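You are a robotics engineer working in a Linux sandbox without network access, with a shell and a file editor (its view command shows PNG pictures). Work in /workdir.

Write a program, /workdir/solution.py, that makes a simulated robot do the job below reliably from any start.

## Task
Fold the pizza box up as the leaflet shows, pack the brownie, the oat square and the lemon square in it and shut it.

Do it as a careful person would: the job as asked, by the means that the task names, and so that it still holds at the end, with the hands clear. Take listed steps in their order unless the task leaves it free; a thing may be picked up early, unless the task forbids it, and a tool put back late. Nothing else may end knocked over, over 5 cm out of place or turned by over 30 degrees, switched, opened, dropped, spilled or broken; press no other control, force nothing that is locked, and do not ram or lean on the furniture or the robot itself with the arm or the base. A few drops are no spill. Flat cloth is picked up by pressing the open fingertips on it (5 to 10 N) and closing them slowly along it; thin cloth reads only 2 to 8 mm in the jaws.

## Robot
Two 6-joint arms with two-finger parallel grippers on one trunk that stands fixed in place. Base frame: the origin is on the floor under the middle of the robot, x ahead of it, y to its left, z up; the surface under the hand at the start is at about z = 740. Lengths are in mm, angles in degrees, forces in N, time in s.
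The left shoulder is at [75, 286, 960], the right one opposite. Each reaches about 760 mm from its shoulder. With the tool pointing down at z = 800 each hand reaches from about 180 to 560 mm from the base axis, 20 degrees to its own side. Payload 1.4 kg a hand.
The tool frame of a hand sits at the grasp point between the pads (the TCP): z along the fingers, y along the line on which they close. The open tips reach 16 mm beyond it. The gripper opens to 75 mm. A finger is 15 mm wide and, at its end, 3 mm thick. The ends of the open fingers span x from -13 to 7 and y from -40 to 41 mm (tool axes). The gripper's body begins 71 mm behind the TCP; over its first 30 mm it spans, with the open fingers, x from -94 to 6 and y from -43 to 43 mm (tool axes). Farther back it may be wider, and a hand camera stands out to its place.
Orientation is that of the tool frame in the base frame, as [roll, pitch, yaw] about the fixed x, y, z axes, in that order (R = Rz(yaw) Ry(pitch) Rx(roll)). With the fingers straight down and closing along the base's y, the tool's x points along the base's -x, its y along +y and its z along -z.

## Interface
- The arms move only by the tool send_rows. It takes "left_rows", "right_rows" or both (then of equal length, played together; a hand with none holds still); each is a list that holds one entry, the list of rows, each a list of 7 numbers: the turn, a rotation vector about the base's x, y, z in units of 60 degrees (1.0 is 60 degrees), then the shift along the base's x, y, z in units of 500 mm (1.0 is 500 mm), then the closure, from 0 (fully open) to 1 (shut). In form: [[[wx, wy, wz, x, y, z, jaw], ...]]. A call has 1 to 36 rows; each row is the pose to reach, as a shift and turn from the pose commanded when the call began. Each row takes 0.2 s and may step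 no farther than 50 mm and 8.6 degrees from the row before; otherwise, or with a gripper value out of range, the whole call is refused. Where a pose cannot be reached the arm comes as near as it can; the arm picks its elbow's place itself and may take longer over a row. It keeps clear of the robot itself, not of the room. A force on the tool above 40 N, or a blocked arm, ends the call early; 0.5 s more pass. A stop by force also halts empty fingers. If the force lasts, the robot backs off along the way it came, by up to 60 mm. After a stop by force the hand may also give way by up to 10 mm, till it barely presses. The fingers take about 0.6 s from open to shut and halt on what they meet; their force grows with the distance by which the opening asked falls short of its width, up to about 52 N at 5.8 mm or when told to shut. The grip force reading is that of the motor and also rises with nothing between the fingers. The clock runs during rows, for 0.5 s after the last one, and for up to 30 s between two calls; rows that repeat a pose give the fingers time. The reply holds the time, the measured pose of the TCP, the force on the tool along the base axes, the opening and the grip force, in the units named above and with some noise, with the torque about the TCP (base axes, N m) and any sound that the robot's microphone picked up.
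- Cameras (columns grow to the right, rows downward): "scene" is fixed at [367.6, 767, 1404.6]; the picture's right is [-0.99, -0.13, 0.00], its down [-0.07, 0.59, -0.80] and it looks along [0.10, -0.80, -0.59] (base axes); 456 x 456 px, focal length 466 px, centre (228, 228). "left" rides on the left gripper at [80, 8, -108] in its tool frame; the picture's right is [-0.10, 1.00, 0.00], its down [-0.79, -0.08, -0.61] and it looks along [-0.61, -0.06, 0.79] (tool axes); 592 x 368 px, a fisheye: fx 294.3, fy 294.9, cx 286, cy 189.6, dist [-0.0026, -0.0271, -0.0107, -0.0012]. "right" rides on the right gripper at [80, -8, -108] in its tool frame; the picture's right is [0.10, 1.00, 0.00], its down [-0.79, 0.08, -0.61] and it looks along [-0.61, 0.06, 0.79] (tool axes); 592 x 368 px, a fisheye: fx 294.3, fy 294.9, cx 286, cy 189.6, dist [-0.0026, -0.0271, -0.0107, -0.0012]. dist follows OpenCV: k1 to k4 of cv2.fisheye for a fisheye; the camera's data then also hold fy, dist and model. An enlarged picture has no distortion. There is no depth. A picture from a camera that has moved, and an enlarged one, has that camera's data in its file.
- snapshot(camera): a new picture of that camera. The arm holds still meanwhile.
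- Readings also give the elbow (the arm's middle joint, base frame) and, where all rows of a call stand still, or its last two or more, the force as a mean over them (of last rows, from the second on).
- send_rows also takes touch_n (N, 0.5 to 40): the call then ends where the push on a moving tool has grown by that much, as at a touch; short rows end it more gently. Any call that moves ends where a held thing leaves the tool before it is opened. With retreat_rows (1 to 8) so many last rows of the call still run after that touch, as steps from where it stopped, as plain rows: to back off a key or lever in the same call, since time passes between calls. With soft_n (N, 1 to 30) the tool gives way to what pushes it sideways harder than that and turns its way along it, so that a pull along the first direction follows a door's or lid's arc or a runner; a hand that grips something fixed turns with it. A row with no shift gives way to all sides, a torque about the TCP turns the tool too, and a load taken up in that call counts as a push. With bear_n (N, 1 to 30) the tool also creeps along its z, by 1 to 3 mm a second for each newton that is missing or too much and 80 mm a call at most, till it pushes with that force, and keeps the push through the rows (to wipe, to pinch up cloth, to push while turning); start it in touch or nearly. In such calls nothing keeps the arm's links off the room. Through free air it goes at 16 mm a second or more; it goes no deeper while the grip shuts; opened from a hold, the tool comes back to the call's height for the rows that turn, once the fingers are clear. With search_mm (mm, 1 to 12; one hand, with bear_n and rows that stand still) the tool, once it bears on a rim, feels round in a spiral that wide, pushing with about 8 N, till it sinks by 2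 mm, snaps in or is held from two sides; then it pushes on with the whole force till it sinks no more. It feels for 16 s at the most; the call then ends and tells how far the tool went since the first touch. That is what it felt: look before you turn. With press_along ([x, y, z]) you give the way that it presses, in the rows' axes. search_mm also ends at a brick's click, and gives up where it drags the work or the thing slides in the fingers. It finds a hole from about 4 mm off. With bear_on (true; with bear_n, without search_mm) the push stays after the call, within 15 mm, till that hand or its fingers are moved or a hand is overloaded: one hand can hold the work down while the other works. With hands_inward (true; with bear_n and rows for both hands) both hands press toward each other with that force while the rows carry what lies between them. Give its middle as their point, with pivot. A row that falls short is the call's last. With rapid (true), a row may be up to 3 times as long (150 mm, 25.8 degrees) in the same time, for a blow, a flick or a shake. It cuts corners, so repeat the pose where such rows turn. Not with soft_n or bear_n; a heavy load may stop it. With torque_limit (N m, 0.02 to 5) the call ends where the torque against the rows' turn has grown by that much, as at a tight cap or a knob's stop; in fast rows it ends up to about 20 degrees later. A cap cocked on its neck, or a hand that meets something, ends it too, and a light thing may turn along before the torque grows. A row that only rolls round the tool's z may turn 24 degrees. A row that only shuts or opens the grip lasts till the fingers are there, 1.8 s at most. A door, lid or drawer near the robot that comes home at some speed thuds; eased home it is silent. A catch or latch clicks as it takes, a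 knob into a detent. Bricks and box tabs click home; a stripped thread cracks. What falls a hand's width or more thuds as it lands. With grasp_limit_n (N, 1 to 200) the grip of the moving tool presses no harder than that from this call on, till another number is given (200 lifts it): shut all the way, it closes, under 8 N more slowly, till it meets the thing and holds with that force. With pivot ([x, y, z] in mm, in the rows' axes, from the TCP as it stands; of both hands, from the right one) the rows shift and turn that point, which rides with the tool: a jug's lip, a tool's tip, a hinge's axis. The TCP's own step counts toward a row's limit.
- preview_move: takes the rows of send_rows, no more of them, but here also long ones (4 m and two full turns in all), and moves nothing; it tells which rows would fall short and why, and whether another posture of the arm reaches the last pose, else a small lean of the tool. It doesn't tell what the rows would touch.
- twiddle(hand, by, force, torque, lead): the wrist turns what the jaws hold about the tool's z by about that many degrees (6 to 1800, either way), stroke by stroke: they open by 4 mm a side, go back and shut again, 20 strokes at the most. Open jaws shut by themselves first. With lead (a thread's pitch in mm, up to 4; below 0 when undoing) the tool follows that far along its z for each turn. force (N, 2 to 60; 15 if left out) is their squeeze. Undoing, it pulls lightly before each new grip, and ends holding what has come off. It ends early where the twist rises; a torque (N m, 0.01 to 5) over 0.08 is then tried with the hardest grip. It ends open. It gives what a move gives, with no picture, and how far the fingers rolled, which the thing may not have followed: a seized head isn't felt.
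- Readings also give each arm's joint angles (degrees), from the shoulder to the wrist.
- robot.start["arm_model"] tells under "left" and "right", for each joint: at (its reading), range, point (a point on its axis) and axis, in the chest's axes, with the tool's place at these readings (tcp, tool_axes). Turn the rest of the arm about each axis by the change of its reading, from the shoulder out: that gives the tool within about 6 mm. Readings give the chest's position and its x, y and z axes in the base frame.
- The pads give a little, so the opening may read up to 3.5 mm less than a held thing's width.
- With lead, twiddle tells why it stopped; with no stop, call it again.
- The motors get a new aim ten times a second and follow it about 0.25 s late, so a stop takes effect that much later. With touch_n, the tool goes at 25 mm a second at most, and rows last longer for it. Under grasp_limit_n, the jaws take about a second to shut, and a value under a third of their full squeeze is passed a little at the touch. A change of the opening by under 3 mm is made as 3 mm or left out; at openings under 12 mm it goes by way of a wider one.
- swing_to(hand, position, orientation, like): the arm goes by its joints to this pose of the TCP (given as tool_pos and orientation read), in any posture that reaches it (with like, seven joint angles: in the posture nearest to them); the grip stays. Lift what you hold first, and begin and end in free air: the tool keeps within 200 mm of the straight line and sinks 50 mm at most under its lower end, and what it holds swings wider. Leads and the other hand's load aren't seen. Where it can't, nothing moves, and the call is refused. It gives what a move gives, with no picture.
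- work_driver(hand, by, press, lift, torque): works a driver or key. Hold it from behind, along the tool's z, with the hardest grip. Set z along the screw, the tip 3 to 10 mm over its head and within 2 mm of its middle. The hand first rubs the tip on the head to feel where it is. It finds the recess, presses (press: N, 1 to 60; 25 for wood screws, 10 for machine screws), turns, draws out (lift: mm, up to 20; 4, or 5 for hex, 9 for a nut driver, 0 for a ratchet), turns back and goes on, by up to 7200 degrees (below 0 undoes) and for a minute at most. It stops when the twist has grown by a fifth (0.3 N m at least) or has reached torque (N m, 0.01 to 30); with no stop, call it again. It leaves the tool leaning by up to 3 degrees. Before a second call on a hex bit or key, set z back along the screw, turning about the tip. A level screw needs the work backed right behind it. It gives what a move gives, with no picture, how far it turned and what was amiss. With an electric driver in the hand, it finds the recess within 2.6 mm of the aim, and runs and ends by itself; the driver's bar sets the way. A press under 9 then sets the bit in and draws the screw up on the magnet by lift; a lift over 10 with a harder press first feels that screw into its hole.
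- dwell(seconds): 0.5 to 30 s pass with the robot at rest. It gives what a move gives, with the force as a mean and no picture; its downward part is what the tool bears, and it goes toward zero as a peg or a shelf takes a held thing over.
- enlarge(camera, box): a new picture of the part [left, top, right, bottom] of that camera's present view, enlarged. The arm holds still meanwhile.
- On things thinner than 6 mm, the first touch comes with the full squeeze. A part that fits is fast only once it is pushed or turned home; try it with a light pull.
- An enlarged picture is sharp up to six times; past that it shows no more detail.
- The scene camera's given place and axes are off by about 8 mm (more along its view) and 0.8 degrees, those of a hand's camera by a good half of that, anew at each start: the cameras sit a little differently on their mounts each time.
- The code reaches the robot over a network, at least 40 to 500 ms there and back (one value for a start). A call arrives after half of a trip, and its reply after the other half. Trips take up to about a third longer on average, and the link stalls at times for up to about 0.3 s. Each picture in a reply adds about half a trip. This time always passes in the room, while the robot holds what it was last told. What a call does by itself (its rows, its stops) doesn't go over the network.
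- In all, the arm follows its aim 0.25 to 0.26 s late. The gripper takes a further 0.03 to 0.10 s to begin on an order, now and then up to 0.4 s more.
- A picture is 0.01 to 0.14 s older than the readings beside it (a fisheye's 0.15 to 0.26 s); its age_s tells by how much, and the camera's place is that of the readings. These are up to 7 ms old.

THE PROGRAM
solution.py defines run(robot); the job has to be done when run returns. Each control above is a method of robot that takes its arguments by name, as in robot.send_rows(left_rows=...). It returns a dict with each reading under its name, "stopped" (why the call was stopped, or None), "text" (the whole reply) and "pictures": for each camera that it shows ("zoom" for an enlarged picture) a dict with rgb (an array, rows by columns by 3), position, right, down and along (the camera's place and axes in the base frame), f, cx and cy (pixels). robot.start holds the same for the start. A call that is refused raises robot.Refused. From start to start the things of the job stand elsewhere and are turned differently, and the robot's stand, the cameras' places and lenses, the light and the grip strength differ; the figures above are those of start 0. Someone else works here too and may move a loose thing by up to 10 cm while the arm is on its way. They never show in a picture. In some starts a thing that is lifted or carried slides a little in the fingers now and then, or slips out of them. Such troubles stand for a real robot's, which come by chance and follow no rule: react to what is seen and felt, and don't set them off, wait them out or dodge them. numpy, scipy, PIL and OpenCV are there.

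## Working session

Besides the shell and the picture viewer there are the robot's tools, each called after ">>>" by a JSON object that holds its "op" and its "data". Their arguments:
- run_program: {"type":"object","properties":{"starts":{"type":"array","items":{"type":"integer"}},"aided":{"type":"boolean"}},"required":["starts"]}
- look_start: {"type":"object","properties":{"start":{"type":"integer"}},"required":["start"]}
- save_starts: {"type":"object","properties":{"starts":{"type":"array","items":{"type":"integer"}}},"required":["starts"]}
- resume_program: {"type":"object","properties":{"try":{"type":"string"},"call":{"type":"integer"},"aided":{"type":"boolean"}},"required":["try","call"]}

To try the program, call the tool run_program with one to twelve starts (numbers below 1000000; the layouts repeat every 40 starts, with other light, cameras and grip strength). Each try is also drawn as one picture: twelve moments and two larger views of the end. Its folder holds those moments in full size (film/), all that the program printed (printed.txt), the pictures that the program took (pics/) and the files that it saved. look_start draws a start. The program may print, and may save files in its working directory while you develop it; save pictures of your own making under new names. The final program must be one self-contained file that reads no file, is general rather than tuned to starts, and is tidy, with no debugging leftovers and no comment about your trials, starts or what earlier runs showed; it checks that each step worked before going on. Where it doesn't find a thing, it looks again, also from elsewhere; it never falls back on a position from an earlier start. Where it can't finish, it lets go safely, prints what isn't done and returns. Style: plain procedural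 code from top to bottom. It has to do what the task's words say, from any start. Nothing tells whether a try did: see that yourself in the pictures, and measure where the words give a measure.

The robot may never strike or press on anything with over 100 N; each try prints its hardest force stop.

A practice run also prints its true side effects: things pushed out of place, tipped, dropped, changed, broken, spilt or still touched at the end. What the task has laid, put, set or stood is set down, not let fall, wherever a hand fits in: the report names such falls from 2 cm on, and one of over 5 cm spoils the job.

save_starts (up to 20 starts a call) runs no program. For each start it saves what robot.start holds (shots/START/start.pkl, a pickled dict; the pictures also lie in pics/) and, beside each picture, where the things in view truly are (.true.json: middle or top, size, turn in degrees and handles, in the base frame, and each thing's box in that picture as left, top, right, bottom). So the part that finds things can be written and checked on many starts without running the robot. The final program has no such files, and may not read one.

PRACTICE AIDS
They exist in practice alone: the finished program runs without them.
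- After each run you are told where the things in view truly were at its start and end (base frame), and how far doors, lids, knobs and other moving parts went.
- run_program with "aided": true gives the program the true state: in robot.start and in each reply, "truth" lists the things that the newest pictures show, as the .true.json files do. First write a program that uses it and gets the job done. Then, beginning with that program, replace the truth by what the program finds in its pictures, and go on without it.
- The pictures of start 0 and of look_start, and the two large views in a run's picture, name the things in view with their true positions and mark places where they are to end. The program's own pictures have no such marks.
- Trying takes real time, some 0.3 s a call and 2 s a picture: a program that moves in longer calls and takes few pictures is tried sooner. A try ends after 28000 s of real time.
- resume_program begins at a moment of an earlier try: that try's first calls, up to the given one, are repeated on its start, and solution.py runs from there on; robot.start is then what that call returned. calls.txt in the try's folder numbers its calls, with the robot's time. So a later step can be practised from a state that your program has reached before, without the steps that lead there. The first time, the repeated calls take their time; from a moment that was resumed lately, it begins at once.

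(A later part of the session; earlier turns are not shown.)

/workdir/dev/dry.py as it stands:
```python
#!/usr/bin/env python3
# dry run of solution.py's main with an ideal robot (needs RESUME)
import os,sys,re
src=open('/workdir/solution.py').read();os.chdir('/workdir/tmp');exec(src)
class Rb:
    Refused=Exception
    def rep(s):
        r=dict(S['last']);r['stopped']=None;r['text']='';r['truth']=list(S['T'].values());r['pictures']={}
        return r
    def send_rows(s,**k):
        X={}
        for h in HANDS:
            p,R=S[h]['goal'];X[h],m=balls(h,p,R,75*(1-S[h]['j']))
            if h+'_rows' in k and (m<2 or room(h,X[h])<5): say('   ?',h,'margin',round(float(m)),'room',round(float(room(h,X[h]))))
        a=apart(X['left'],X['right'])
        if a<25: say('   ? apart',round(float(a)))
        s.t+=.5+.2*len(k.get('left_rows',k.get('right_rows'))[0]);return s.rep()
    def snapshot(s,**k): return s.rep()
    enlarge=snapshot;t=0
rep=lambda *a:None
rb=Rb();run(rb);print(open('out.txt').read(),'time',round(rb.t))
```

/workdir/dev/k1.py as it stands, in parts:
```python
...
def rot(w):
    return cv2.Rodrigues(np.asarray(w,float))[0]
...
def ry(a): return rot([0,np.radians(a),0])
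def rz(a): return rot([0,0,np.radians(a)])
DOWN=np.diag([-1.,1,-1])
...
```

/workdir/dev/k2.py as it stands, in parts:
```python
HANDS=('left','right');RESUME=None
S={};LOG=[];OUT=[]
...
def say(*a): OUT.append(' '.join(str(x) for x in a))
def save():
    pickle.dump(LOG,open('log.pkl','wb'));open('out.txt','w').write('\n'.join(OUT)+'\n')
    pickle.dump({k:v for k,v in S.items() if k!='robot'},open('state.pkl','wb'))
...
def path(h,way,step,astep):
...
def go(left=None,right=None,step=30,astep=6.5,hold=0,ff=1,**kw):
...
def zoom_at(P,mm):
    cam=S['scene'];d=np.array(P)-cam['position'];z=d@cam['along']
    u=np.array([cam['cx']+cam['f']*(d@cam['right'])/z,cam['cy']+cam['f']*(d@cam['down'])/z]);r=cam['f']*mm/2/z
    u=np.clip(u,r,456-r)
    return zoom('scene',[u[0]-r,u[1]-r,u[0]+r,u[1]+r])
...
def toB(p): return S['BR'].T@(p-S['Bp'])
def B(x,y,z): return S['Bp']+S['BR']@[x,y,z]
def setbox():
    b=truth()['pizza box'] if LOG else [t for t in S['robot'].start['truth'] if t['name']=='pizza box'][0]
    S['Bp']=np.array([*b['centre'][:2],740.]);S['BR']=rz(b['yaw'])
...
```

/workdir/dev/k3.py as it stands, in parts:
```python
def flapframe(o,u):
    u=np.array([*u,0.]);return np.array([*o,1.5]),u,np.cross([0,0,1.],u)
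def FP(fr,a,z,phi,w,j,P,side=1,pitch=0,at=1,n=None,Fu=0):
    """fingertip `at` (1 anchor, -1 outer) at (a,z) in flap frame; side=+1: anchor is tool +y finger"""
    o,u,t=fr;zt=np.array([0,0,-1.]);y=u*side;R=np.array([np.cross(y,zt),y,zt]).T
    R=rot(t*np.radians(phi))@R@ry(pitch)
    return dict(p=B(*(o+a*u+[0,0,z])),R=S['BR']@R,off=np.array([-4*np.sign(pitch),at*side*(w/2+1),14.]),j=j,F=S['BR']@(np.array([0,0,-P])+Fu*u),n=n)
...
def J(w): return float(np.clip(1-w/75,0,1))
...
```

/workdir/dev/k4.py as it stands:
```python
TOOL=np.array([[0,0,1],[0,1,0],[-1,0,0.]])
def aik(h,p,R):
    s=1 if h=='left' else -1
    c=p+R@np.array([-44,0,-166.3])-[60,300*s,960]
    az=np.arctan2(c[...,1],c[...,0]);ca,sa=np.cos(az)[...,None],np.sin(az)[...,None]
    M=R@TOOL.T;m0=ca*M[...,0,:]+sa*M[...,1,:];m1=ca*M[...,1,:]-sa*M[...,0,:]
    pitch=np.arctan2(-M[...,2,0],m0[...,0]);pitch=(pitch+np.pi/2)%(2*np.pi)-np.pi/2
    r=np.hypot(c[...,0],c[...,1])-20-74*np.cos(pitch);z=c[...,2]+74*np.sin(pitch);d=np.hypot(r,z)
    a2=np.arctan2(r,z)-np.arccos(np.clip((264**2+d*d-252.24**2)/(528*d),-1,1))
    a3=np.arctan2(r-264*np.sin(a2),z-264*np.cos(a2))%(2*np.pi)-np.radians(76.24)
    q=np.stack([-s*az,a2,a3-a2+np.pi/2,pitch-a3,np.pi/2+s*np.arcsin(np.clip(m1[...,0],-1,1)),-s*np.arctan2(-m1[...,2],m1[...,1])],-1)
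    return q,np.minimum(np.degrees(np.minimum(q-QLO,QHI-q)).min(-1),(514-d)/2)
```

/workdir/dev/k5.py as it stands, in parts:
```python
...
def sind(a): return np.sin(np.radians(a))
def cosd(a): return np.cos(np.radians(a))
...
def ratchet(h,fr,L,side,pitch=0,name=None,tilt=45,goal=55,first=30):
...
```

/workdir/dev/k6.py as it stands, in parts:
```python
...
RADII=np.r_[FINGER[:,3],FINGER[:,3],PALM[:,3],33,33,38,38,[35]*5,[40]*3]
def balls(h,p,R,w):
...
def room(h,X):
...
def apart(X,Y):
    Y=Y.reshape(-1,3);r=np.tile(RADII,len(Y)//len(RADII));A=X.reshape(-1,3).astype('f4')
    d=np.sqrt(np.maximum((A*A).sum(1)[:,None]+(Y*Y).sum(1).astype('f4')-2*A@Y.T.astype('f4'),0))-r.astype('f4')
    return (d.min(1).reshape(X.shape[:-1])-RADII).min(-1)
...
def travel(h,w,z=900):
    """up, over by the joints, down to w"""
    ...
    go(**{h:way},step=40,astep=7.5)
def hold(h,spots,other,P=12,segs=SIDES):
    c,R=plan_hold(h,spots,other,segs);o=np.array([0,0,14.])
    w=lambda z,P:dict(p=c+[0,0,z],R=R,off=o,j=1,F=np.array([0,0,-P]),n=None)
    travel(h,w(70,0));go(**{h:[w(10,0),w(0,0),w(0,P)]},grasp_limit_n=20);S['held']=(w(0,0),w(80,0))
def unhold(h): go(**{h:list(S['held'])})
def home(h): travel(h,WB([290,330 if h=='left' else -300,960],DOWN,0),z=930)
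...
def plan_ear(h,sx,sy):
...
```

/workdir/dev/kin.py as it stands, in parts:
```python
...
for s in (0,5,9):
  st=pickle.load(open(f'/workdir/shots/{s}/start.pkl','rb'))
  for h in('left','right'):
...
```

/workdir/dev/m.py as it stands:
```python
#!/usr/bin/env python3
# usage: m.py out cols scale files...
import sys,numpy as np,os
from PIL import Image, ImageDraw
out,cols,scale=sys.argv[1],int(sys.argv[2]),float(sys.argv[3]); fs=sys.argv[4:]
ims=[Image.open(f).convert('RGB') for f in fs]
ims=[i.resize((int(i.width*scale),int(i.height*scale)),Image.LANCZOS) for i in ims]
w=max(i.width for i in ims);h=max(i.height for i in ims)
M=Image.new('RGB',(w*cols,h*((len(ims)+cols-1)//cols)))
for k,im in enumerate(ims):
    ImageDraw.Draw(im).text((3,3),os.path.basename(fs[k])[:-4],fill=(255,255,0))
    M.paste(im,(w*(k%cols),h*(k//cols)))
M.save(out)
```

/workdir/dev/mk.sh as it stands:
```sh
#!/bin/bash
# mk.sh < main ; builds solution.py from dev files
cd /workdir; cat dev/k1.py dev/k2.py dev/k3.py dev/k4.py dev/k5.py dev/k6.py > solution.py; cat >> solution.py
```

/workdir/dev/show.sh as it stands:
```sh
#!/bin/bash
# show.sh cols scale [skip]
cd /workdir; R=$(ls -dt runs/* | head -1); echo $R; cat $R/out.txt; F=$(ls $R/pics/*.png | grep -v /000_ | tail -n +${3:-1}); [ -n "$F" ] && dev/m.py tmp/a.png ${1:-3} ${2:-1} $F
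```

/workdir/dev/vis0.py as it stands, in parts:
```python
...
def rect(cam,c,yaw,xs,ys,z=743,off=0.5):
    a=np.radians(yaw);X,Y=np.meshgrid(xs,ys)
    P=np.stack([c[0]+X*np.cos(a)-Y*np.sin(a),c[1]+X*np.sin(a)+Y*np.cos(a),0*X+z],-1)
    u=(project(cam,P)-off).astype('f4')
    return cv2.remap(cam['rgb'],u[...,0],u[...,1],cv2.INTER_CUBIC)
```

```bash
cd /workdir && cat tmp/lay.py; cat dev/flatfit.py; cat dev/vis0.py; python3 tmp/lay.py
```

```text
import sys,json,glob; sys.path.insert(0,'/workdir/dev')
from flatfit import *
LAY={}
for s in range(40):
    T={}
    for f in glob.glob(f'/workdir/shots/{s}/pics/*.true.json'):
        d=json.load(open(f))
        for t in (d if isinstance(d,list) else d.get('things',d)): T[t['name']]=t
    LAY[s]=T
pickle.dump(LAY,open('/workdir/tmp/lay.pkl','wb'))
k=.24;Wd,Hd=250,190
M=np.full((Hd*5,Wd*8,3),255,'u1')
for s,T in LAY.items():
    im=np.full((Hd,Wd,3),245,'u1')
    f=lambda p:np.round(np.stack([(500-np.array(p)[...,1])*k,(790-np.array(p)[...,0])*k],-1)).astype('i4')
    b=T['pizza box'];R=rz(b['yaw'])[:2,:2]
    P=np.array(HALF+[(-x,y) for x,y in HALF[::-1]])@R.T+b['centre'][:2]
    cv2.fillPoly(im,[f(P)],(210,170,110))
    cv2.polylines(im,[f(np.array([(-76,-81),(76,-81),(76,81),(-76,81)])@R.T+b['centre'][:2])],True,(0,0,0))
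    for n,t in T.items():
        if n.startswith('pizza') or 'centre' not in t or 'size' not in t: continue
        a,c=t['size'][0]/2,t['size'][1]/2
        cv2.polylines(im,[f(np.array([(-a,-c),(a,-c),(a,c),(-a,c)])@rz(t.get('yaw',0))[:2,:2].T+t['centre'][:2])],True,(200,0,0) if 'cartr' in n else (0,0,200))
    for y in(300,-300): cv2.circle(im,tuple(int(v) for v in f([60,y])),int(490*k),(0,160,0))
    c=[t['centre'][0] for n,t in T.items() if n=='carbon cartridge']
    if c: cv2.line(im,tuple(int(v) for v in f([c[0]-164,600])),tuple(int(v) for v in f([c[0]-164,-600])),(120,120,120))
    cv2.putText(im,str(s),(3,14),0,.5,(0,0,0));cv2.rectangle(im,(0,0),(Wd-1,Hd-1),(0,0,0))
    M[s//8*Hd:s//8*Hd+Hd,s%8*Wd:s%8*Wd+Wd]=im
Image.fromarray(M).save('/workdir/tmp/a.png')
import sys; sys.path.insert(0,'/workdir/dev')
from k1 import *
from vis0 import project
from scipy.ndimage import map_coordinates
from scipy.optimize import least_squares
from PIL import Image
HALF=[(0,318.5),(54.8,318.5),(66.4,280.4),(71.9,280.4),(72,273),(109.7,258.1),(109.8,176.7),(102.6,162.3),(94.8,150),(86.9,141.1),(79,135.9),(72,134.2),(72,128.4),(75.5,128.4),(75.5,80),(78.7,80),(78.7,131.9),(110.5,131.9),(120,112.4),(120,78.25),(121.9,78.25),(121.9,-78.25),(119.9,-78.25),(119.8,-117.2),(109.6,-136.9),(78.6,-136.9),(78.6,-80),(76.3,-80),(76.3,-128.2),(72.4,-128.2),(69.6,-178.4),(58.5,-178.4),(56.8,-181.7),(25.4,-181.7),(24,-178.4),(0,-178.4)]
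SLOT=[(23.1,-72.1),(23.1,-76.6),(59.5,-76.6),(59.5,-72.1),(23.1,-72.1)]
def samples(step=5):
    P=[];N=[];I=[]
    k=0
    for poly in(HALF,SLOT):
        for a,b in zip(poly[:-1],poly[1:]):
            a=np.array(a);b=np.array(b);L=np.linalg.norm(b-a);k+=1
            if L<8: continue
            n=np.array([-(b-a)[1],(b-a)[0]])/L
            m=max(1,int((L-4)/step))
            for t in (np.arange(m)+.5)/m:
                p=a+(b-a)*(2+t*(L-4))/L
                for s in(1,-1): P.append([p[0]*s,p[1],0]);N.append([n[0]*s,n[1],0]);I.append(k)
    return np.array(P),np.array(N),np.array(I)
P0,N0,I0=samples()
def camof(c,p,R): return {**c,'position':p,'right':R[:,0],'down':R[:,1],'along':R[:,2]}
def camR(c): 
    U,_,V=np.linalg.svd(np.array([c['right'],c['down'],c['along']]).T);return U@V
def fit(c,Bp,BR,show=None):
    img=np.log(cv2.GaussianBlur(c['rgb'].astype('f4'),(0,0),.7)+12)
    chro=img[...,0]-img[...,1]; red=img[...,0]
    dark=cv2.dilate((cv2.erode(((chro<.07)&(chro>-.05)&(c['rgb'].max(2)<125)).astype('u1'),np.ones((5,5)))),np.ones((13,13)))
    P=P0@BR.T+Bp;N=N0@BR.T
    p=c['position'].copy();R=camR(c)
    for rng,sc in((26,6),(20,4),(12,2),(6,1),(3,.5),(2,.3),(2,.3)):
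        cc=camof(c,p,R);u=project(cc,P)-.5;T=np.cross(N,[0,0,1]);t=project(cc,P+T*.1)-.5-u;n=np.stack([t[:,1],-t[:,0]],1);n/=np.linalg.norm(n,axis=1)[:,None]
        n*=np.sign(((project(cc,P+N*.1)-.5-u)*n).sum(1))[:,None]
        s=np.arange(-rng-1,rng+1.01,.25);U=u[:,None]+n[:,None]*s[None,:,None]
        f=red if rng<5 else chro*2.5
        v=map_coordinates(f,[U[...,1],U[...,0]],order=1,mode='nearest')
        if rng<5: v=np.exp(v);v/=v[:,:8].mean(1,keepdims=True)
        g=v[:,:-8]-v[:,8:];k=g.argmax(1);gm=g.max(1);d=s[4:-4][k]
        kk=np.clip(k,1,g.shape[1]-2);a,b,e=[g[np.arange(len(k)),kk+j] for j in(-1,0,1)];d=d+np.clip(.25*.5*(a-e)/(a-2*b+e-1e-9),-.2,.2)
        m=u+n*d[:,None];mi=np.round(m).astype(int)
        ok=(gm>.15)&(k>0)&(k<g.shape[1]-1)&(m[:,0]>3)&(m[:,0]<588)&(m[:,1]>3)&(m[:,1]<364)&(np.hypot(u[:,0]-286,u[:,1]-190)<285)&((P-p)@R[:,2]>20)
        ok[ok]&=dark[mi[ok,1],mi[ok,0]]==0
        if rng>5: ok&=~np.isin(I0,[14,16,26,28,36,38])
        p0=c['position'];R0=camR(c)
        def res(x):
            return np.r_[((project(camof(c,p0+x[:3],rot(x[3:]/200)@R0),P[ok])-.5-m[ok])*n[ok]).sum(1),x*.05]
        x=least_squares(res,np.r_[p-p0,200*rvec(R@R0.T)],loss='cauchy',f_scale=sc);r=x.fun[:-6]
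        p=p0+x.x[:3];R=rot(x.x[3:]/200)@R0
    if show:
        im=cv2.resize(c['rgb'],None,fx=2,fy=2)
        for a,o in zip(project(camof(c,p,R),P),ok): cv2.circle(im,(int(a[0]*2),int(a[1]*2)),1,(0,0,255) if o else (255,0,0),-1)
        Image.fromarray(im).save(show)
    return p,R,ok,r,m,n
if __name__=='__main__':
    out=[]
    for run in sys.argv[1:]:
        L=pickle.load(open(f'/workdir/runs/{run}/log.pkl','rb'))
        for i,(t,r,S) in enumerate(L):
            if t!='snap': last=r; continue
            h=list(r['pictures'])[0];c=r['pictures'][h]
            b=[t for t in r['truth'] if t['name']=='pizza box'][0]
            Bp=np.array([*b['centre'][:2],743]);BR=rz(b['yaw'])
            p,R,ok,res,m,n=fit(c,Bp,BR)
            if i%8==1: print(run,h,i,p-c['position'],np.degrees(rvec(R@camR(c).T)),ok.sum(),round(np.median(abs(res)),2))
            out.append(dict(run=run,h=h,c=c,p=p,R=R,ok=ok,res=res,m=m,n=n,last=last,Bp=Bp,BR=BR,cmd=S[h]))
    pickle.dump(out,open('/workdir/tmp/flat.pkl','wb'))
    print(np.sort([round(np.median(abs(o['res'])),2) for o in out])[-12:]*100)
import numpy as np, cv2, pickle
from scipy.spatial.transform import Rotation as Rot
from PIL import Image
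def project(cam,P):
    d=(np.asarray(P,float)-cam['position'])@np.array([cam['right'],cam['down'],cam['along']]).T
    if cam.get('model')=='fisheye':
        r=np.hypot(d[...,0],d[...,1])+1e-9; t=np.arctan2(r,d[...,2]); k=cam['dist']
        s=t*(1+k[0]*t**2+k[1]*t**4+k[2]*t**6+k[3]*t**8)/r
        return np.stack([cam['cx']+cam['f']*d[...,0]*s,cam['cy']+cam['fy']*d[...,1]*s],-1)
    return np.stack([cam['cx']+cam['f']*d[...,0]/d[...,2],cam['cy']+cam.get('fy',cam['f'])*d[...,1]/d[...,2]],-1)
def rect(cam,c,yaw,xs,ys,z=743,off=0.5):
    a=np.radians(yaw);X,Y=np.meshgrid(xs,ys)
    P=np.stack([c[0]+X*np.cos(a)-Y*np.sin(a),c[1]+X*np.sin(a)+Y*np.cos(a),0*X+z],-1)
    u=(project(cam,P)-off).astype('f4')
    return cv2.remap(cam['rgb'],u[...,0],u[...,1],cv2.INTER_CUBIC)
```

View /workdir/tmp/a.png

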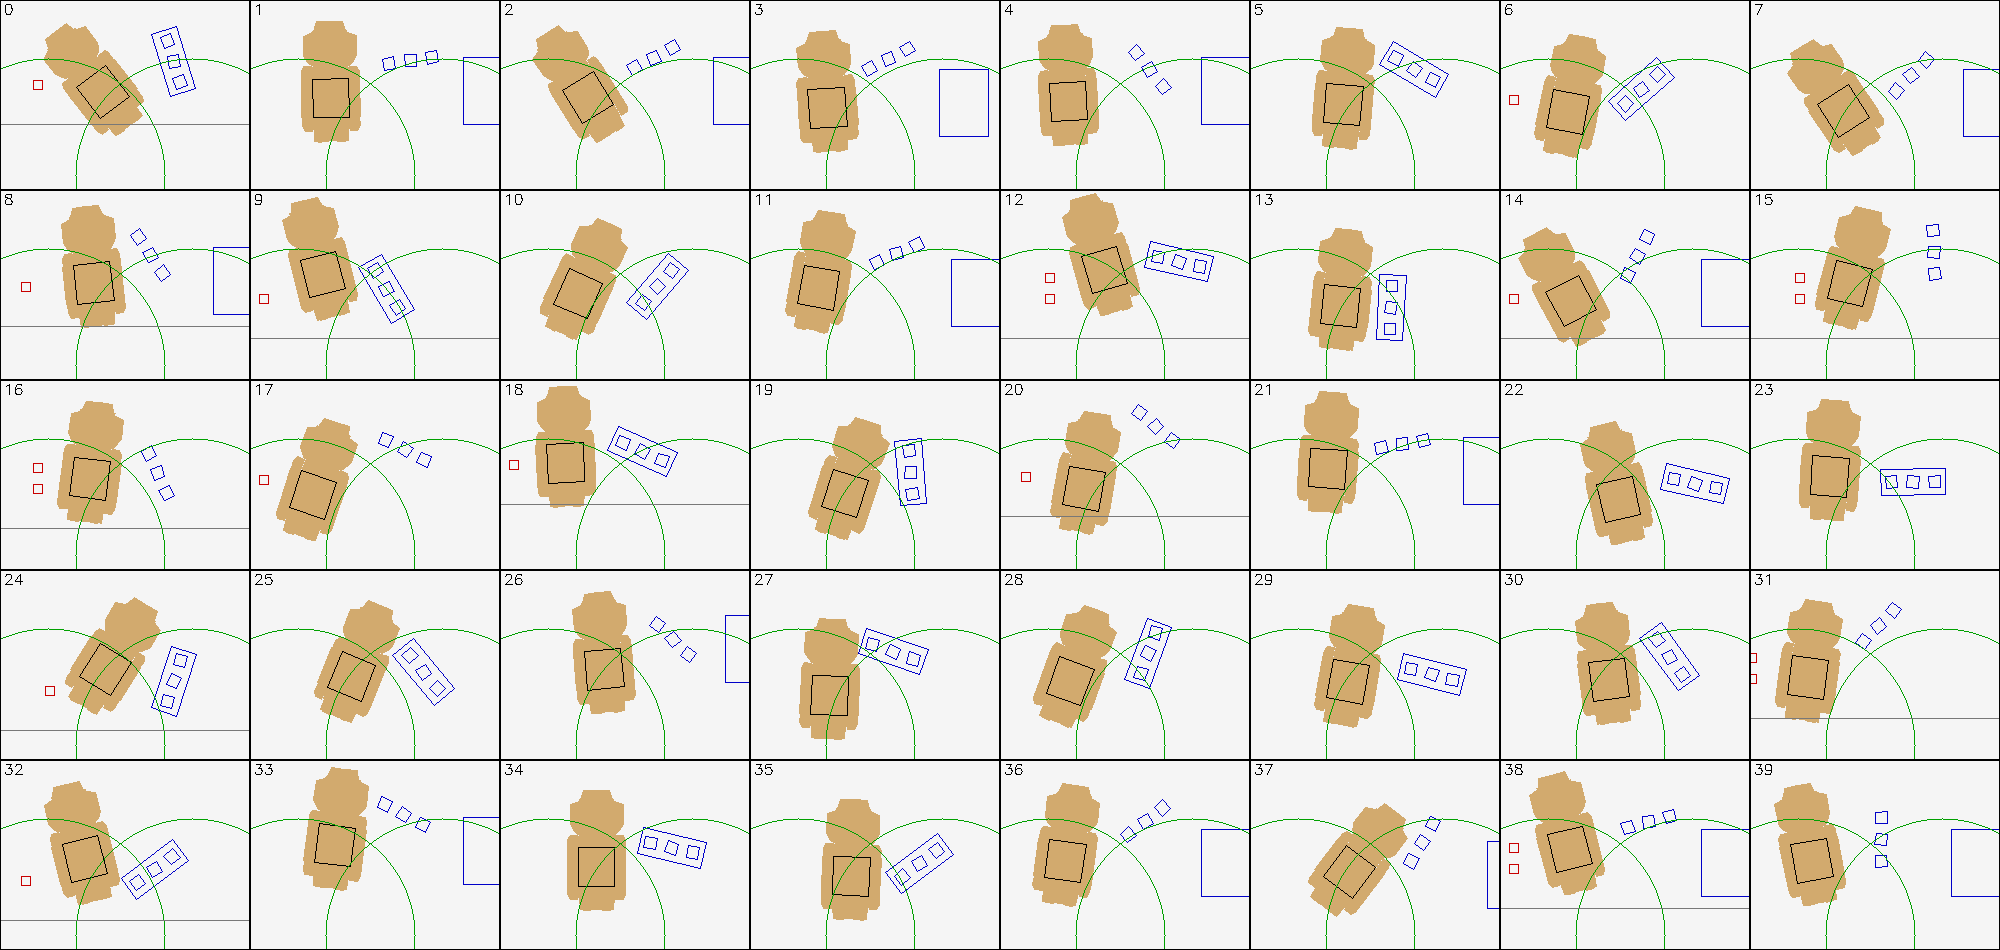

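```bash
cd /workdir && cat > tmp/t1.py <<'E'
import sys; sys.path.insert(0,'/workdir/dev')
from vis0 import *
LAY=pickle.load(open('tmp/lay.pkl','rb'))
ims=[]
for s in (27,37,17,22,18,34):
    st=pickle.load(open(f'shots/{s}/start.pkl','rb'));c=st['pictures']['scene']
    im=rect(c,(0,0),-90,np.arange(-620,500,2.4),np.arange(1000,50,-2.4),740).copy()
    for x in range(100,1000,100):
        v=int((1000-x)/2.4);cv2.line(im,(0,v),(12,v),(255,255,0));cv2.putText(im,str(x),(14,v+4),0,.4,(255,255,0))
    for y in range(-400,700,200):
        u=int((620-y)/2.4);cv2.line(im,(u,0),(u,12),(255,255,0));cv2.putText(im,str(y),(u-10,24),0,.4,(255,255,0))
    cv2.putText(im,str(s),(400,380),0,.7,(255,0,0),2);ims.append(im)
    print(s,LAY[s]['pizza box']['centre'],np.round(c['position']))
Image.fromarray(np.vstack([np.hstack(ims[:3]),np.hstack(ims[3:])])).save('tmp/a.png')
E
python3 tmp/t1.py
```

```text
27 [269.0, 170.0, 741.0] [ 160.  701. 1404.]
37 [324.0, 88.0, 741.0] [ 291.  661. 1401.]
17 [313.0, 240.0, 741.0] [  54. -611. 1869.]
22 [295.0, 7.0, 741.0] [ 298.  586. 1370.]
18 [446.0, 228.0, 741.0] [ 344.  546. 1586.]
34 [347.0, 99.0, 741.0] [ 207.  506. 1541.]
```

View /workdir/tmp/a.png

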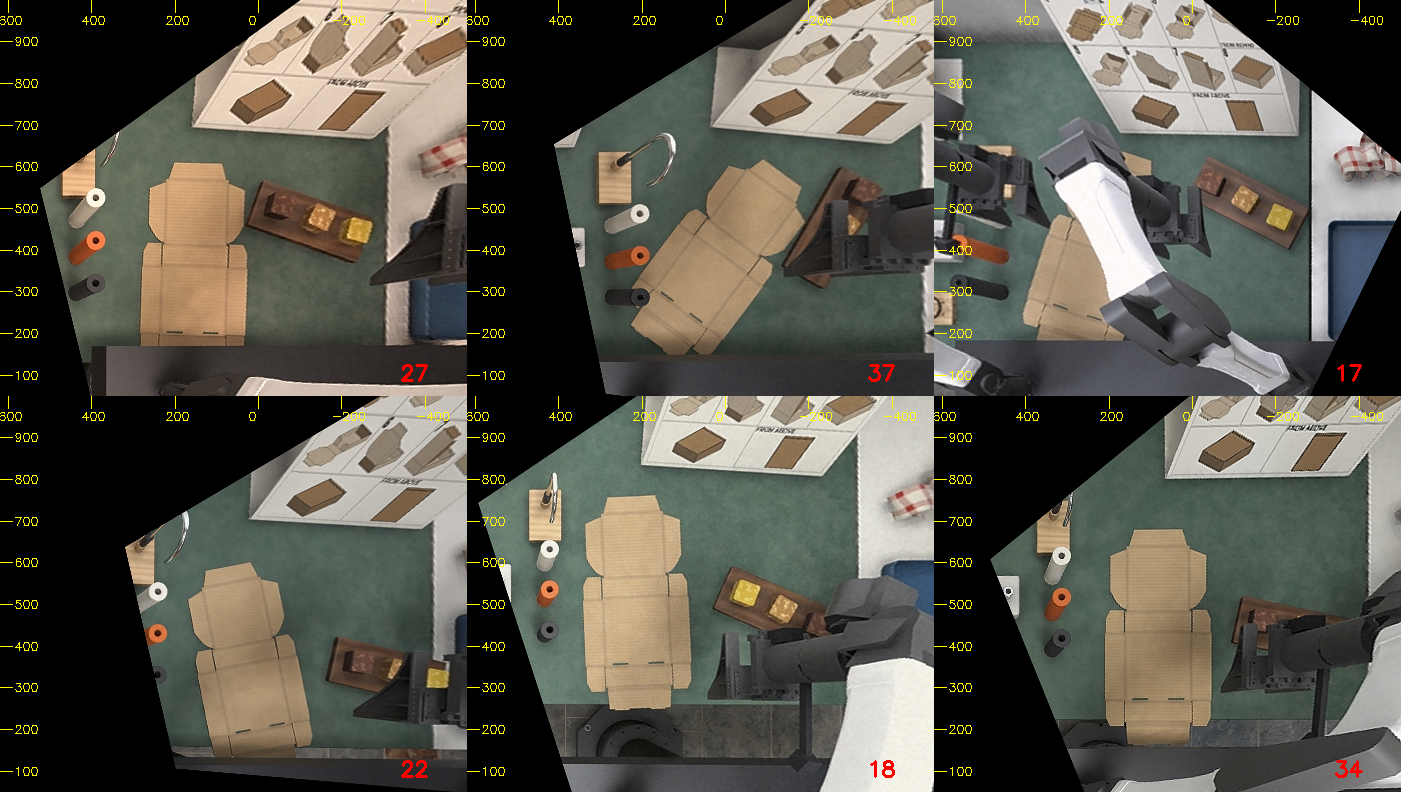

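```bash
cd /workdir
cat > dev/k7.py <<'E'
def mirror(half): return half+[(-x,y) for x,y in half[::-1]]
# name: parent, a point of the crease, the way out from it, outline; all as the blank lies flat
PANELS={'base':(None,(0,0),(0,1),mirror([(76.5,81.6),(76.5,-81.6)])),
 'front wall':('base',(0,-81.6),(0,-1),mirror([(76.3,-81.6),(76.3,-128.6)])),
 'wall top':('front wall',(0,-128.6),(0,-1),mirror([(72.4,-128.6),(72,-135.3)])),
 'inner wall':('wall top',(0,-135.3),(0,-1),mirror([(72,-135.3),(69.6,-178.4)])),
 'back wall':('base',(0,81.6),(0,1),mirror([(75.5,128.9),(75.5,81.6)])),
 'lid':('back wall',(0,128.9),(0,1),mirror([(72,280.4),(72,128.9)])),
 'lid flap':('lid',(0,280.4),(0,1),mirror([(54.8,318.5),(66.4,280.4)]))}
for s,n in((-1,'left'),(1,'right')):
    f=lambda P:[(s*x,y) for x,y in P]
    PANELS[n+' side']=('base',(76.5*s,0),(s,0),f([(76.5,78.25),(121.9,78.25),(121.9,-78.25),(76.5,-78.25)]))
    PANELS[n+' front ear']=(n+' side',(0,-78.25),(0,-1),f([(78.6,-78.25),(119.9,-78.25),(119.8,-117.2),(109.6,-136.9),(78.6,-136.9)]))
    PANELS[n+' back ear']=(n+' side',(0,78.25),(0,1),f([(78.7,78.25),(78.7,131.9),(110.5,131.9),(120,112.4),(120,78.25)]))
    PANELS[n+' lid wing']=('lid',(72*s,0),(s,0),f([(72,273),(109.7,258.1),(109.8,176.7),(102.6,162.3),(94.8,150),(86.9,141.1),(79,135.9),(72,134.2)]))
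def frames(A):
    F={}
    for n,(par,o,u,_) in PANELS.items():
        R0,t0=F[par] if par else(np.eye(3),np.zeros(3));o=np.array([*o,1.5])
        R=rot(np.radians(A.get(n,0))*np.array([u[1],-u[0],0.]));F[n]=(R0@R,t0+R0@(o-R@o))
    return F
def grid(P,step=8):
    P=np.array(P,'f4');g=np.mgrid[P[:,0].min():P[:,0].max():step,P[:,1].min():P[:,1].max():step].reshape(2,-1).T
    g=[p for p in g if cv2.pointPolygonTest(P,(float(p[0]),float(p[1])),False)>0]
    for a,b in zip(P,np.roll(P,1,0)): g+=list(np.linspace(a,b,int(np.linalg.norm(b-a)/step)+2))
    return np.c_[g,np.full(len(g),1.5)]
GRID={n:grid(v[3]) for n,v in PANELS.items()}
from scipy.spatial import cKDTree
def card(X,A=None,skip=()):
    F=frames(A or {n:t['now'] for n,t in S['T'].items() if 'now' in t});P=np.concatenate([GRID[n]@F[n][0].T+F[n][1] for n in PANELS if n not in skip])
    P=P[P[:,2]>8]@S['BR'].T+S['Bp']
    return (cKDTree(P).query(X,distance_upper_bound=120)[0]-RADII).min(-1)
def plan_hold(h,spots,other,segs=None):
    C=[(s,rz(a)@ry(l)@rz(y-a)@DOWN) for s in spots for l in(0,15,28,40,50) for a in (range(0,360,30) if l else[0]) for y in range(0,360,30)]
    R=np.array([c[1] for c in C]);p=np.array([B(*c[0],3) for c in C])-R[:,:,2]*14
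    X,m=balls(h,p,R,np.zeros(len(C)));sc=np.minimum((m-3)*3,room(h,X)*2);k=np.where(sc>10)[0]
    for dz in(0,25,50): sc[k]=np.minimum(sc[k],3*card(X[k]+[0,0,dz],segs))
    k=np.where(sc>10)[0]
    ap=apart(X[k],other);tot=np.minimum(np.minimum(sc[k],ap),60)+R[k,2,2]*-5;i=k[tot.argmax()]
    say('hold',C[i][0],'lean',round(np.degrees(np.arccos(-R[i,2,2]))),'room',round(sc[i]),'apart',round(ap[tot.argmax()]),np.degrees(aik(h,p[i],R[i])[0]))
    return B(*C[i][0],3),R[i]
def drag(h,at,to,yaw,P=11,mu=.6):
    c=B(*at);R=S['BR']@rz(90)@DOWN;R2=rz(yaw+90)@DOWN;c2=np.array([*to,740.])+rz(yaw)@at;u=(c2-c)/np.linalg.norm(c2-c)
    def w(c,R,P,z=0,f=0,n=None): return dict(p=c+[0,0,z],R=R,off=np.array([0,0,14.]),j=.2,F=np.array([0,0,-P])+u*f*P,n=n)
    travel(h,w(c,R,0,70));go(**{h:[w(c,R,0,10),w(c,R,0),w(c,R,P)]});rep('press',h)
    go(**{h:[w(c,R,P,0,mu),w(c2,R2,P,0,mu)]},step=10,astep=2);rep('dragged',h)
    go(**{h:[w(c2,R2,P,n=2),w(c2,R2,0),w(c2,R2,0,60)]});setbox();rep('drag',h)
E
sed -i 's#dev/k6.py >#dev/k6.py dev/k7.py >#' dev/mk.sh
cat > tmp/main.py <<'E'
RESUME=('026_start34',53)
def main():
    S['things']=[(np.array([389.,345]),np.array([650.,345]),19,840),(np.array([446.,-125]),np.array([407.,-301]),55,771)]
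    drag('left',[0,0,3],[400,150],-90);home('left')
    for sy,spots in((-1,[(x,y) for x in(-30,0,30) for y in(0,30,60,105,140)]),(1,[(x,y) for x in(-30,0,30) for y in(0,-40,-110)])):
        plans=[plan_ear('left',sx,sy) for sx in(-1,1)]
        hold('right',spots,np.concatenate([p[1] for p in plans]));rep('hold','right')
        for sx in(-1,1):
            setbox();way,X=plan_ear('left',sx,sy);travel('left',way[0]);go(left=way[1:10]);rep('turned','left');go(left=way[10:]);rep('off','left')
        home('left');unhold('right');home('right');setbox()
    zoom_at(B(0,0,0),400)
    drag('left',[0,0,3],[412,150],-90)
    fr=flapframe((-10,-128.6),(0,1))
    travel('left',FP(fr,13,70,0,60,J(60),0,side=1))
    ratchet('left',fr,49.8,1,name='wall top,inner wall',goal=58,first=42);setbox()
    zoom_at(B(0,-50,0),300);rep('end')
E
dev/mk.sh < tmp/main.py; python3 dev/dry.py
```

```text
ear -1 -1 12 (0, 45, 140)
ear 1 -1 15 (1, 0, 140)
<string>", line 323, in hold
  File "<string>", line 400, in plan_hold
  File "<string>", line 393, in card
  File "<string>", line 383, in frames
AttributeError: 'list' object has no attribute 'get'

 time 11
```

```bash
cd /workdir && sed -i 's/def hold(h,spots,other,P=12,segs=SIDES)/def hold(h,spots,other,P=12,segs=None)/' dev/k6.py && dev/mk.sh < tmp/main.py; python3 dev/dry.py
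```

```text
ear -1 -1 12 (0, 45, 140)
ear 1 -1 15 (1, 0, 140)
hold (30, 140) lean 40 room 34 apart 29 [36.8 65.4 63.2 13.8 75.3 11.8]
ear -1 -1 12 (0, 45, 140)
ear 1 -1 15 (1, 0, 140)
ear -1 1 14 (0, 0, 130)
ear 1 1 14 (1, 45, 140)
hold (30, -110) lean 28 room 61 apart 51 [ 67.6  41.4 105.6   5.3  93.6 -23.3]
ear -1 1 14 (0, 0, 130)
ear 1 1 14 (1, 45, 140)
   ? left margin 31 room -4
   ? left margin 30 room -9
   ? left margin 30 room -9
   ? left margin 30 room -9
   ? left margin 30 room -9
   ? left margin 30 room -9
   ? left margin 30 room -9
   ? left margin 30 room -9
 time 174
```

>>> {"op": "resume_program", "data": {"try": "026_start34", "call": 53, "aided": true}}

```text
start 34: the program ran to its end; ended at 178 s after 9 calls; force stops 0; side effects: bake box left front ear is still touched; picture: runs/029_start34/film.png
truly, at the start (base frame, mm): pizza box middle [347.0, 99.0, 741.0], turned -90.0 degrees; brownie middle [446.0, -125.0, 761.0], turned 171.0 degrees; pizza box inside top [348.0, 99.0, 743.0], turned -90.0 degrees; oat square middle [426.0, -213.0, 761.0], turned 161.0 degrees; lemon square middle [407.0, -301.0, 761.0], turned 170.0 degrees; pizza box right front ear middle [239.0, -1.0, 741.0], turned to -0.0 degrees (shut 90.0, open 0.0); pizza box front wall middle [241.0, 99.0, 741.0], turned to -0.0 degrees (shut 90.0, open 0.0); pizza box wall top middle [215.0, 99.0, 741.0], turned to -0.0 degrees (shut 90.0, open 0.0); pizza box right side middle [347.0, -2.0, 741.0], turned to 0.0 degrees (shut 90.0, open 0.0); pizza box inner wall middle [188.0, 99.0, 741.0], turned to -0.0 degrees (shut 90.0, open 0.0); pizza box left front ear middle [239.0, 199.0, 741.0], turned to -0.0 degrees (shut 90.0, open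 0.0); pizza box left side middle [347.0, 199.0, 741.0], turned to 0.0 degrees (shut 90.0, open 0.0); pizza box right back ear middle [451.0, -1.0, 741.0], turned to 0.0 degrees (shut 90.0, open 0.0); pizza box back wall middle [452.0, 99.0, 741.0], turned to -0.0 degrees (shut 90.0, open 0.0); serving board middle [426.0, -213.0, 746.0], turned 167.0 degrees; pizza box left back ear middle [451.0, 199.0, 741.0], turned to 0.0 degrees (shut 90.0, open 0.0)
truly, at the end (base frame, mm): pizza box middle [408.0, 157.0, 742.0], turned -94.0 degrees; brownie middle [446.0, -125.0, 761.0], turned 171.0 degrees; pizza box inside top [410.0, 157.0, 743.0], turned -94.0 degrees; oat square middle [426.0, -213.0, 761.0], turned 161.0 degrees; lemon square middle [407.0, -301.0, 761.0], turned 170.0 degrees; pizza box left front ear middle [321.0, 212.0, 764.0], turned to 64.8 degrees (shut 90.0, open 0.0); pizza box back wall middle [513.0, 150.0, 742.0], turned to -0.1 degrees (shut 90.0, open 0.0); pizza box right back ear middle [506.0, 67.0, 764.0], turned to -9.1 degrees (shut 90.0, open 0.0); pizza box front wall middle [303.0, 164.0, 741.0], turned to 0.0 degrees (shut 90.0, open 0.0); pizza box wall top middle [276.0, 166.0, 742.0], turned to 0.4 degrees (shut 90.0, open 0.0); pizza box lid middle [613.0, 143.0, 741.0], turned to 0.1 degrees (shut 90.0, open 0.0); pizza box inner wall middle [250.0, 168.0, 742.0], turned to 0.3 degrees (shut 90.0, open 0.0); pizza box right lid wing middle [610.0, 53.0, 742.0], turned to 0.2 degrees (shut 90.0, open 0.0); pizza box left side middle [413.0, 232.0, 765.0], turned to 92.1 degrees (shut 90.0, open 0.0); pizza box left back ear middle [517.0, 229.0, 765.0], turned to -8.2 degrees (shut 90.0, open 0.0); pizza box right front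 ear middle [296.0, 81.0, 764.0], turned to -8.9 degrees (shut 90.0, open 0.0)
truly, parts that move: pizza box right front ear turns from 90 (shut) to 0 (open) degrees: -0 at the start, -25.5 to -0 on the way, -8.9 at the end; pizza box front wall turns from 90 (shut) to 0 (open) degrees: -0 at the start, -0 to 0.3 on the way, 0 at the end; pizza box wall top turns from 90 (shut) to 0 (open) degrees: -0 at the start, -0.1 to 0.4 on the way, 0.4 at the end; pizza box right side turns from 90 (shut) to 0 (open) degrees: 0 at the start, 0 to 148.1 on the way, 83.5 at the end; pizza box inner wall turns from 90 (shut) to 0 (open) degrees: -0 at the start, -0 to 0.3 on the way, 0.3 at the end; pizza box left front ear turns from 90 (shut) to 0 (open) degrees: -0 at the start, -23.3 to 64.8 on the way, 64.8 at the end; pizza box left side turns from 90 (shut) to 0 (open) degrees: 0 at the start, 0 to 147.5 on the way, 92.1 at the end; pizza box right back ear turns from 90 (shut) to 0 (open) degrees: 0 at the start, -25.7 to 0.2 on the way, -9.1 at the end
```

```bash
cd /workdir && dev/show.sh 2 1.3 | cut -c1-210
```

```text
runs/029_start34
55 press l [0. 0. 3.] e[-1.2 -1.6 -2. ] F[ -0.4 -0.2 -11.2] w60 | [373.0, 141.0, 741.0] -92.0 t0 lbe=-8 lfe=-8 ls=84 rbe=-9 rfe=-9 rs=84
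56 dragged l [-9.9 26.7 3. ] e[-3.7 8.8 -1.5] F[-2. 5.2 -9.7] w60 | [406.0, 150.0, 741.0] -92.0 t0 lbe=-8 lfe=-8 ls=84 rbe=-9 rfe=-9 rs=84
57 drag l [ 0.2 -6. 63. ] e[-3.7 2.7 0.8] F[0. 0.2 2.8] w60 | [406.0, 150.0, 741.0] -92.0 t0 lbe=-8 lfe=-8 ls=84 rbe=-9 rfe=-9 rs=84
ear -1 -1 12 (0, 45, 140)
ear 1 -1 16 (1, 0, 140)
hold (30, 140) lean 40 room 10 apart 24 [35.5 75.9 41.6 25.2 74.6 10.8]
60 hold r [ 30. 140. 3.] e[ 2.8 -7.3 -6.8] F[ -1.3 0.5 -11.6] w0 | [406.0, 150.0, 742.0] -92.0 t0 lbe=-8 lfe=-8 ls=84 rbe=-9 rfe=-9 rs=84
ear -1 -1 12 (0, 45, 140)
!! stopped in row 9 (left hand): the held thing left the tool; the commanded pose is now the measured one
rows,**kw)
  File "solution.py", line 107, in play
    raise Stop(r['stopped'])
<run_path>.Stop: stopped in row 9 (left hand): the held thing left the tool; the commanded pose is now the measured one

ls: cannot access 'runs/029_start34/pics/*.png': No such file or directory
```

View /workdir/tmp/a.png

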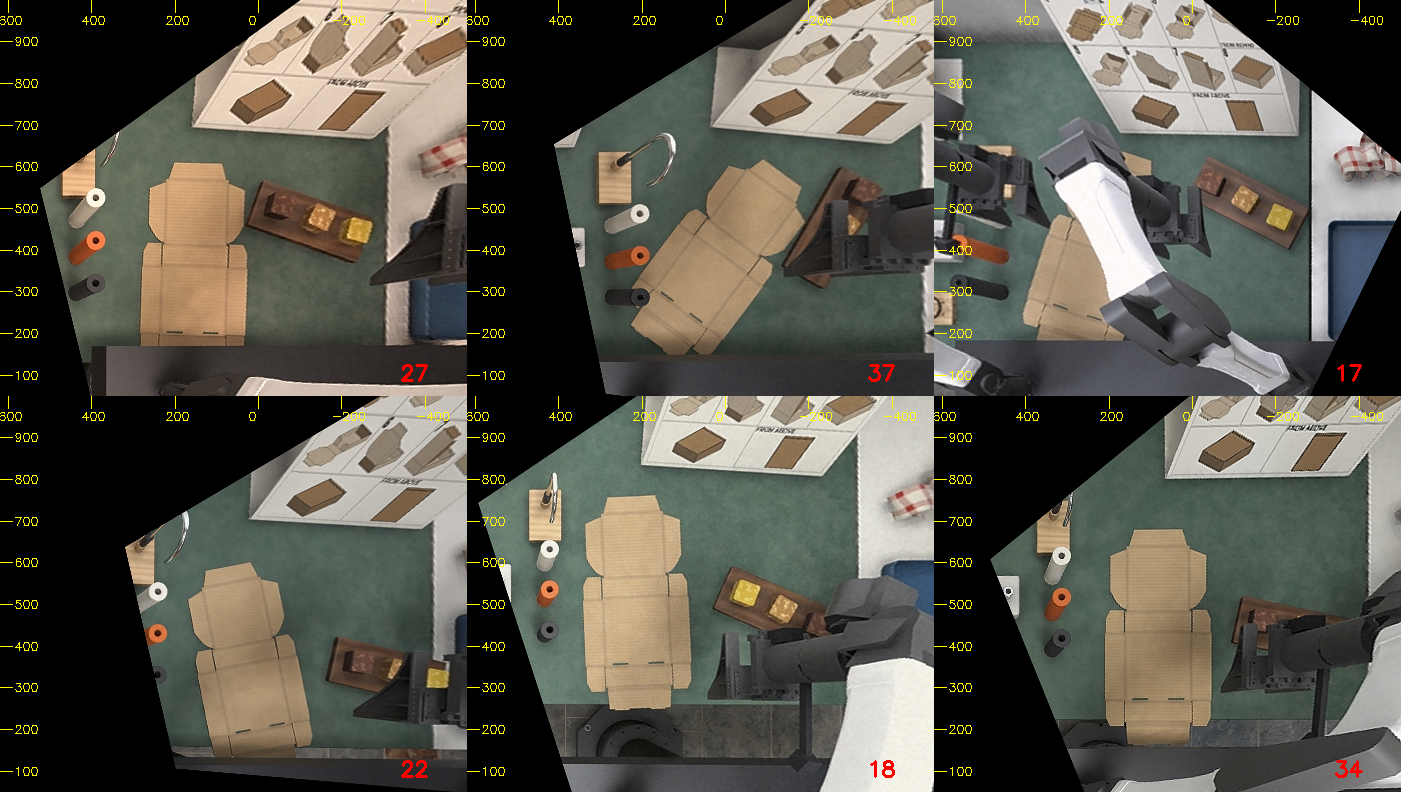

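```bash
cd /workdir && sed -i 's/P=11,mu=.6/P=11,mu=.45/' dev/k7.py && cat >> dev/k7.py <<'E'
TIP=np.array([(x,y*s,z-14) for z,x0,y in((14,-6,3),(6,-13,4),(-2,-20,5),(-10,-27,6),(-18,-34,9)) for x in(7,x0) for s in(1,-1)],float)
LEANS=np.array([rz(a)@ry(l)@rz(y-a)@DOWN for l in(0,15,28,40,50) for a in (range(0,360,30) if l else[0]) for y in range(0,360,30)])
def ear_path(sx,sy,R,end=145,z=24,r=37):
    th=np.r_[-8,-8,np.linspace(0,end,10),110,80,55,55];gap=np.r_[12,12,np.zeros(12),3,3];up=np.r_[55,np.zeros(14),55]
    d=np.stack([-sx*sind(th),sy*cosd(th),0*th],1);n=np.stack([sx*cosd(th),sy*sind(th),0*th],1)
    pts=TIP@np.swapaxes(S['BR'].T@R,-1,-2);pts=pts*(pts[...,2:]+z<46)
    c=np.array([78*sx,78.25*sy,z])+r*d+n*(1.5+gap-(pts@n.T).min(-2))[...,None]+up[:,None]*[0,0,1]
    f=np.r_[0,0,.4*th[2:12]+10,35,5,0,0]*2.4/r
    return c@S['BR'].T+S['Bp'],-(n*f[:,None])@S['BR'].T,-(pts@n[11]).min(-1)
def plan_push(h,sx,sy,A,keep=6):
    C,F,sup=ear_path(sx,sy,LEANS);K=[1,4,7,9,11];R=LEANS[:,None].repeat(5,1)
    X,m=balls(h,C[:,K]-R[...,2]*14,R,np.zeros((len(R),5)));sc=np.minimum((m.min(1)-3)*3,room(h,X).min(1)*2);k=np.where(sc>10)[0]
    name=('left' if sx<0 else 'right')+(' front ear' if sy<0 else ' back ear')
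    if len(k)==0: return []
    sc[k]=np.minimum(sc[k],3*card(X[k][:,1:],A,[name]).min(1)+15);sc=np.minimum(sc,45)-sup+10*-LEANS[:,2,2]-10
    return [(sc[i],[dict(p=c,R=LEANS[i],off=np.array([0,0,14.]),j=1,F=f,n=None) for c,f in zip(C[i],F)],X[i]) for i in np.argsort(-sc)[:keep*8:8]]
def holds(h,spots,A):
    R=np.tile(LEANS,(len(spots),1,1));c=np.repeat([B(*s,3) for s in spots],len(LEANS),0)
    X,m=balls(h,c-R[:,:,2]*14,R,np.zeros(len(R)));sc=np.minimum((m-3)*3,room(h,X)*2);k=np.where(sc>10)[0]
    for dz in(0,25,50): sc[k]=np.minimum(sc[k],3*card(X[k]+[0,0,dz],A))
    k=np.where(sc>10)[0];return sc[k],c[k],R[k],X[k]
def press(h,c,R,P=12):
    o=np.array([0,0,14.]);w=lambda z,P:dict(p=c+[0,0,z],R=R,off=o,j=1,F=np.array([0,0,-P]),n=None)
    travel(h,w(70,0));go(**{h:[w(10,0),w(0,0),w(0,P)]},grasp_limit_n=20);S['held']=(w(0,0),w(80,0))
OTHER={'left':'right','right':'left'}
def now(): return {n:t['now'] for n,t in S['T'].items() if 'now' in t}
def ear(sx,sy,hands=HANDS):
    best=(-999,);A=now();spots=[(x,y) for x in(-35,0,35) for y in(-160,-112,-30,0,30,112,160)]
    for h in hands:
        hs,c,R,Y=holds(OTHER[h],spots,A)
        if len(hs)==0: continue
        for sc,way,X in plan_push(h,sx,sy,A):
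            ap=apart(Y,X);tot=np.minimum(np.minimum(np.minimum(hs,ap),sc),40)+.02*(np.minimum(hs,60)+np.minimum(ap,60));i=tot.argmax()
            if tot[i]>best[0]: best=(tot[i],h,way,c[i],R[i],sc,hs[i],ap[i])
    tot,h,way,c,R=best[:5];say('ear',sx,sy,h,np.round(best[5:]),'hold',toB(c),R[:,2],'push',way[0]['R'][:,2],way[0]['R'][:,0])
    g=OTHER[h];press(g,c,R);travel(h,way[0]);go(**{h:way[1:12]});rep('turned',h);go(**{h:way[12:]});rep('off',h)
    home(h);unhold(g);home(g);setbox()
E
cat > tmp/main.py <<'E'
RESUME=('029_start34',57)
def main():
    S['things']=[(np.array([389.,345]),np.array([650.,345]),19,840),(np.array([446.,-125]),np.array([407.,-301]),55,771)]
    home('left')
    ear(-1,-1);ear(1,-1);ear(-1,1);ear(1,1)
    zoom_at(B(0,0,0),400)
    fr=flapframe((-10,-128.6),(0,1))
    travel('left',FP(fr,13,70,0,60,J(60),0,side=1))
    ratchet('left',fr,49.8,1,name='wall top,inner wall',goal=58,first=42);setbox()
    zoom_at(B(0,-50,0),300);rep('end')
E
dev/mk.sh < tmp/main.py; time python3 dev/dry.py
```

```text
ear -1 -1 right [39. 63. 54.] hold [ -0. 160.   3.] [ 0.4 -0.2 -0.9] push [ 0.   0.6 -0.8] [ 0.9 -0.4 -0.3]
   ? apart 20
ear 1 -1 right [38. 68. 66.] hold [-35. 160.   3.] [ 0.4 -0.2 -0.9] push [ 0.3 -0.  -1. ] [ 0.5 -0.9  0.1]
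ear -1 1 left [41. 76. 57.] hold [  35. -160.    3.] [ 0.   0.3 -1. ] push [ 0.1  0.2 -1. ] [-0.9 -0.5 -0.2]
ear 1 1 left [40. 62. 59.] hold [  35. -112.    3.] [ 0.2  0.4 -0.9] push [ 0.2 -0.4 -0.9] [-0.8  0.4 -0.4]
 time 171
real	0m12.279s
user	0m14.314s
sys	0m1.397s
```

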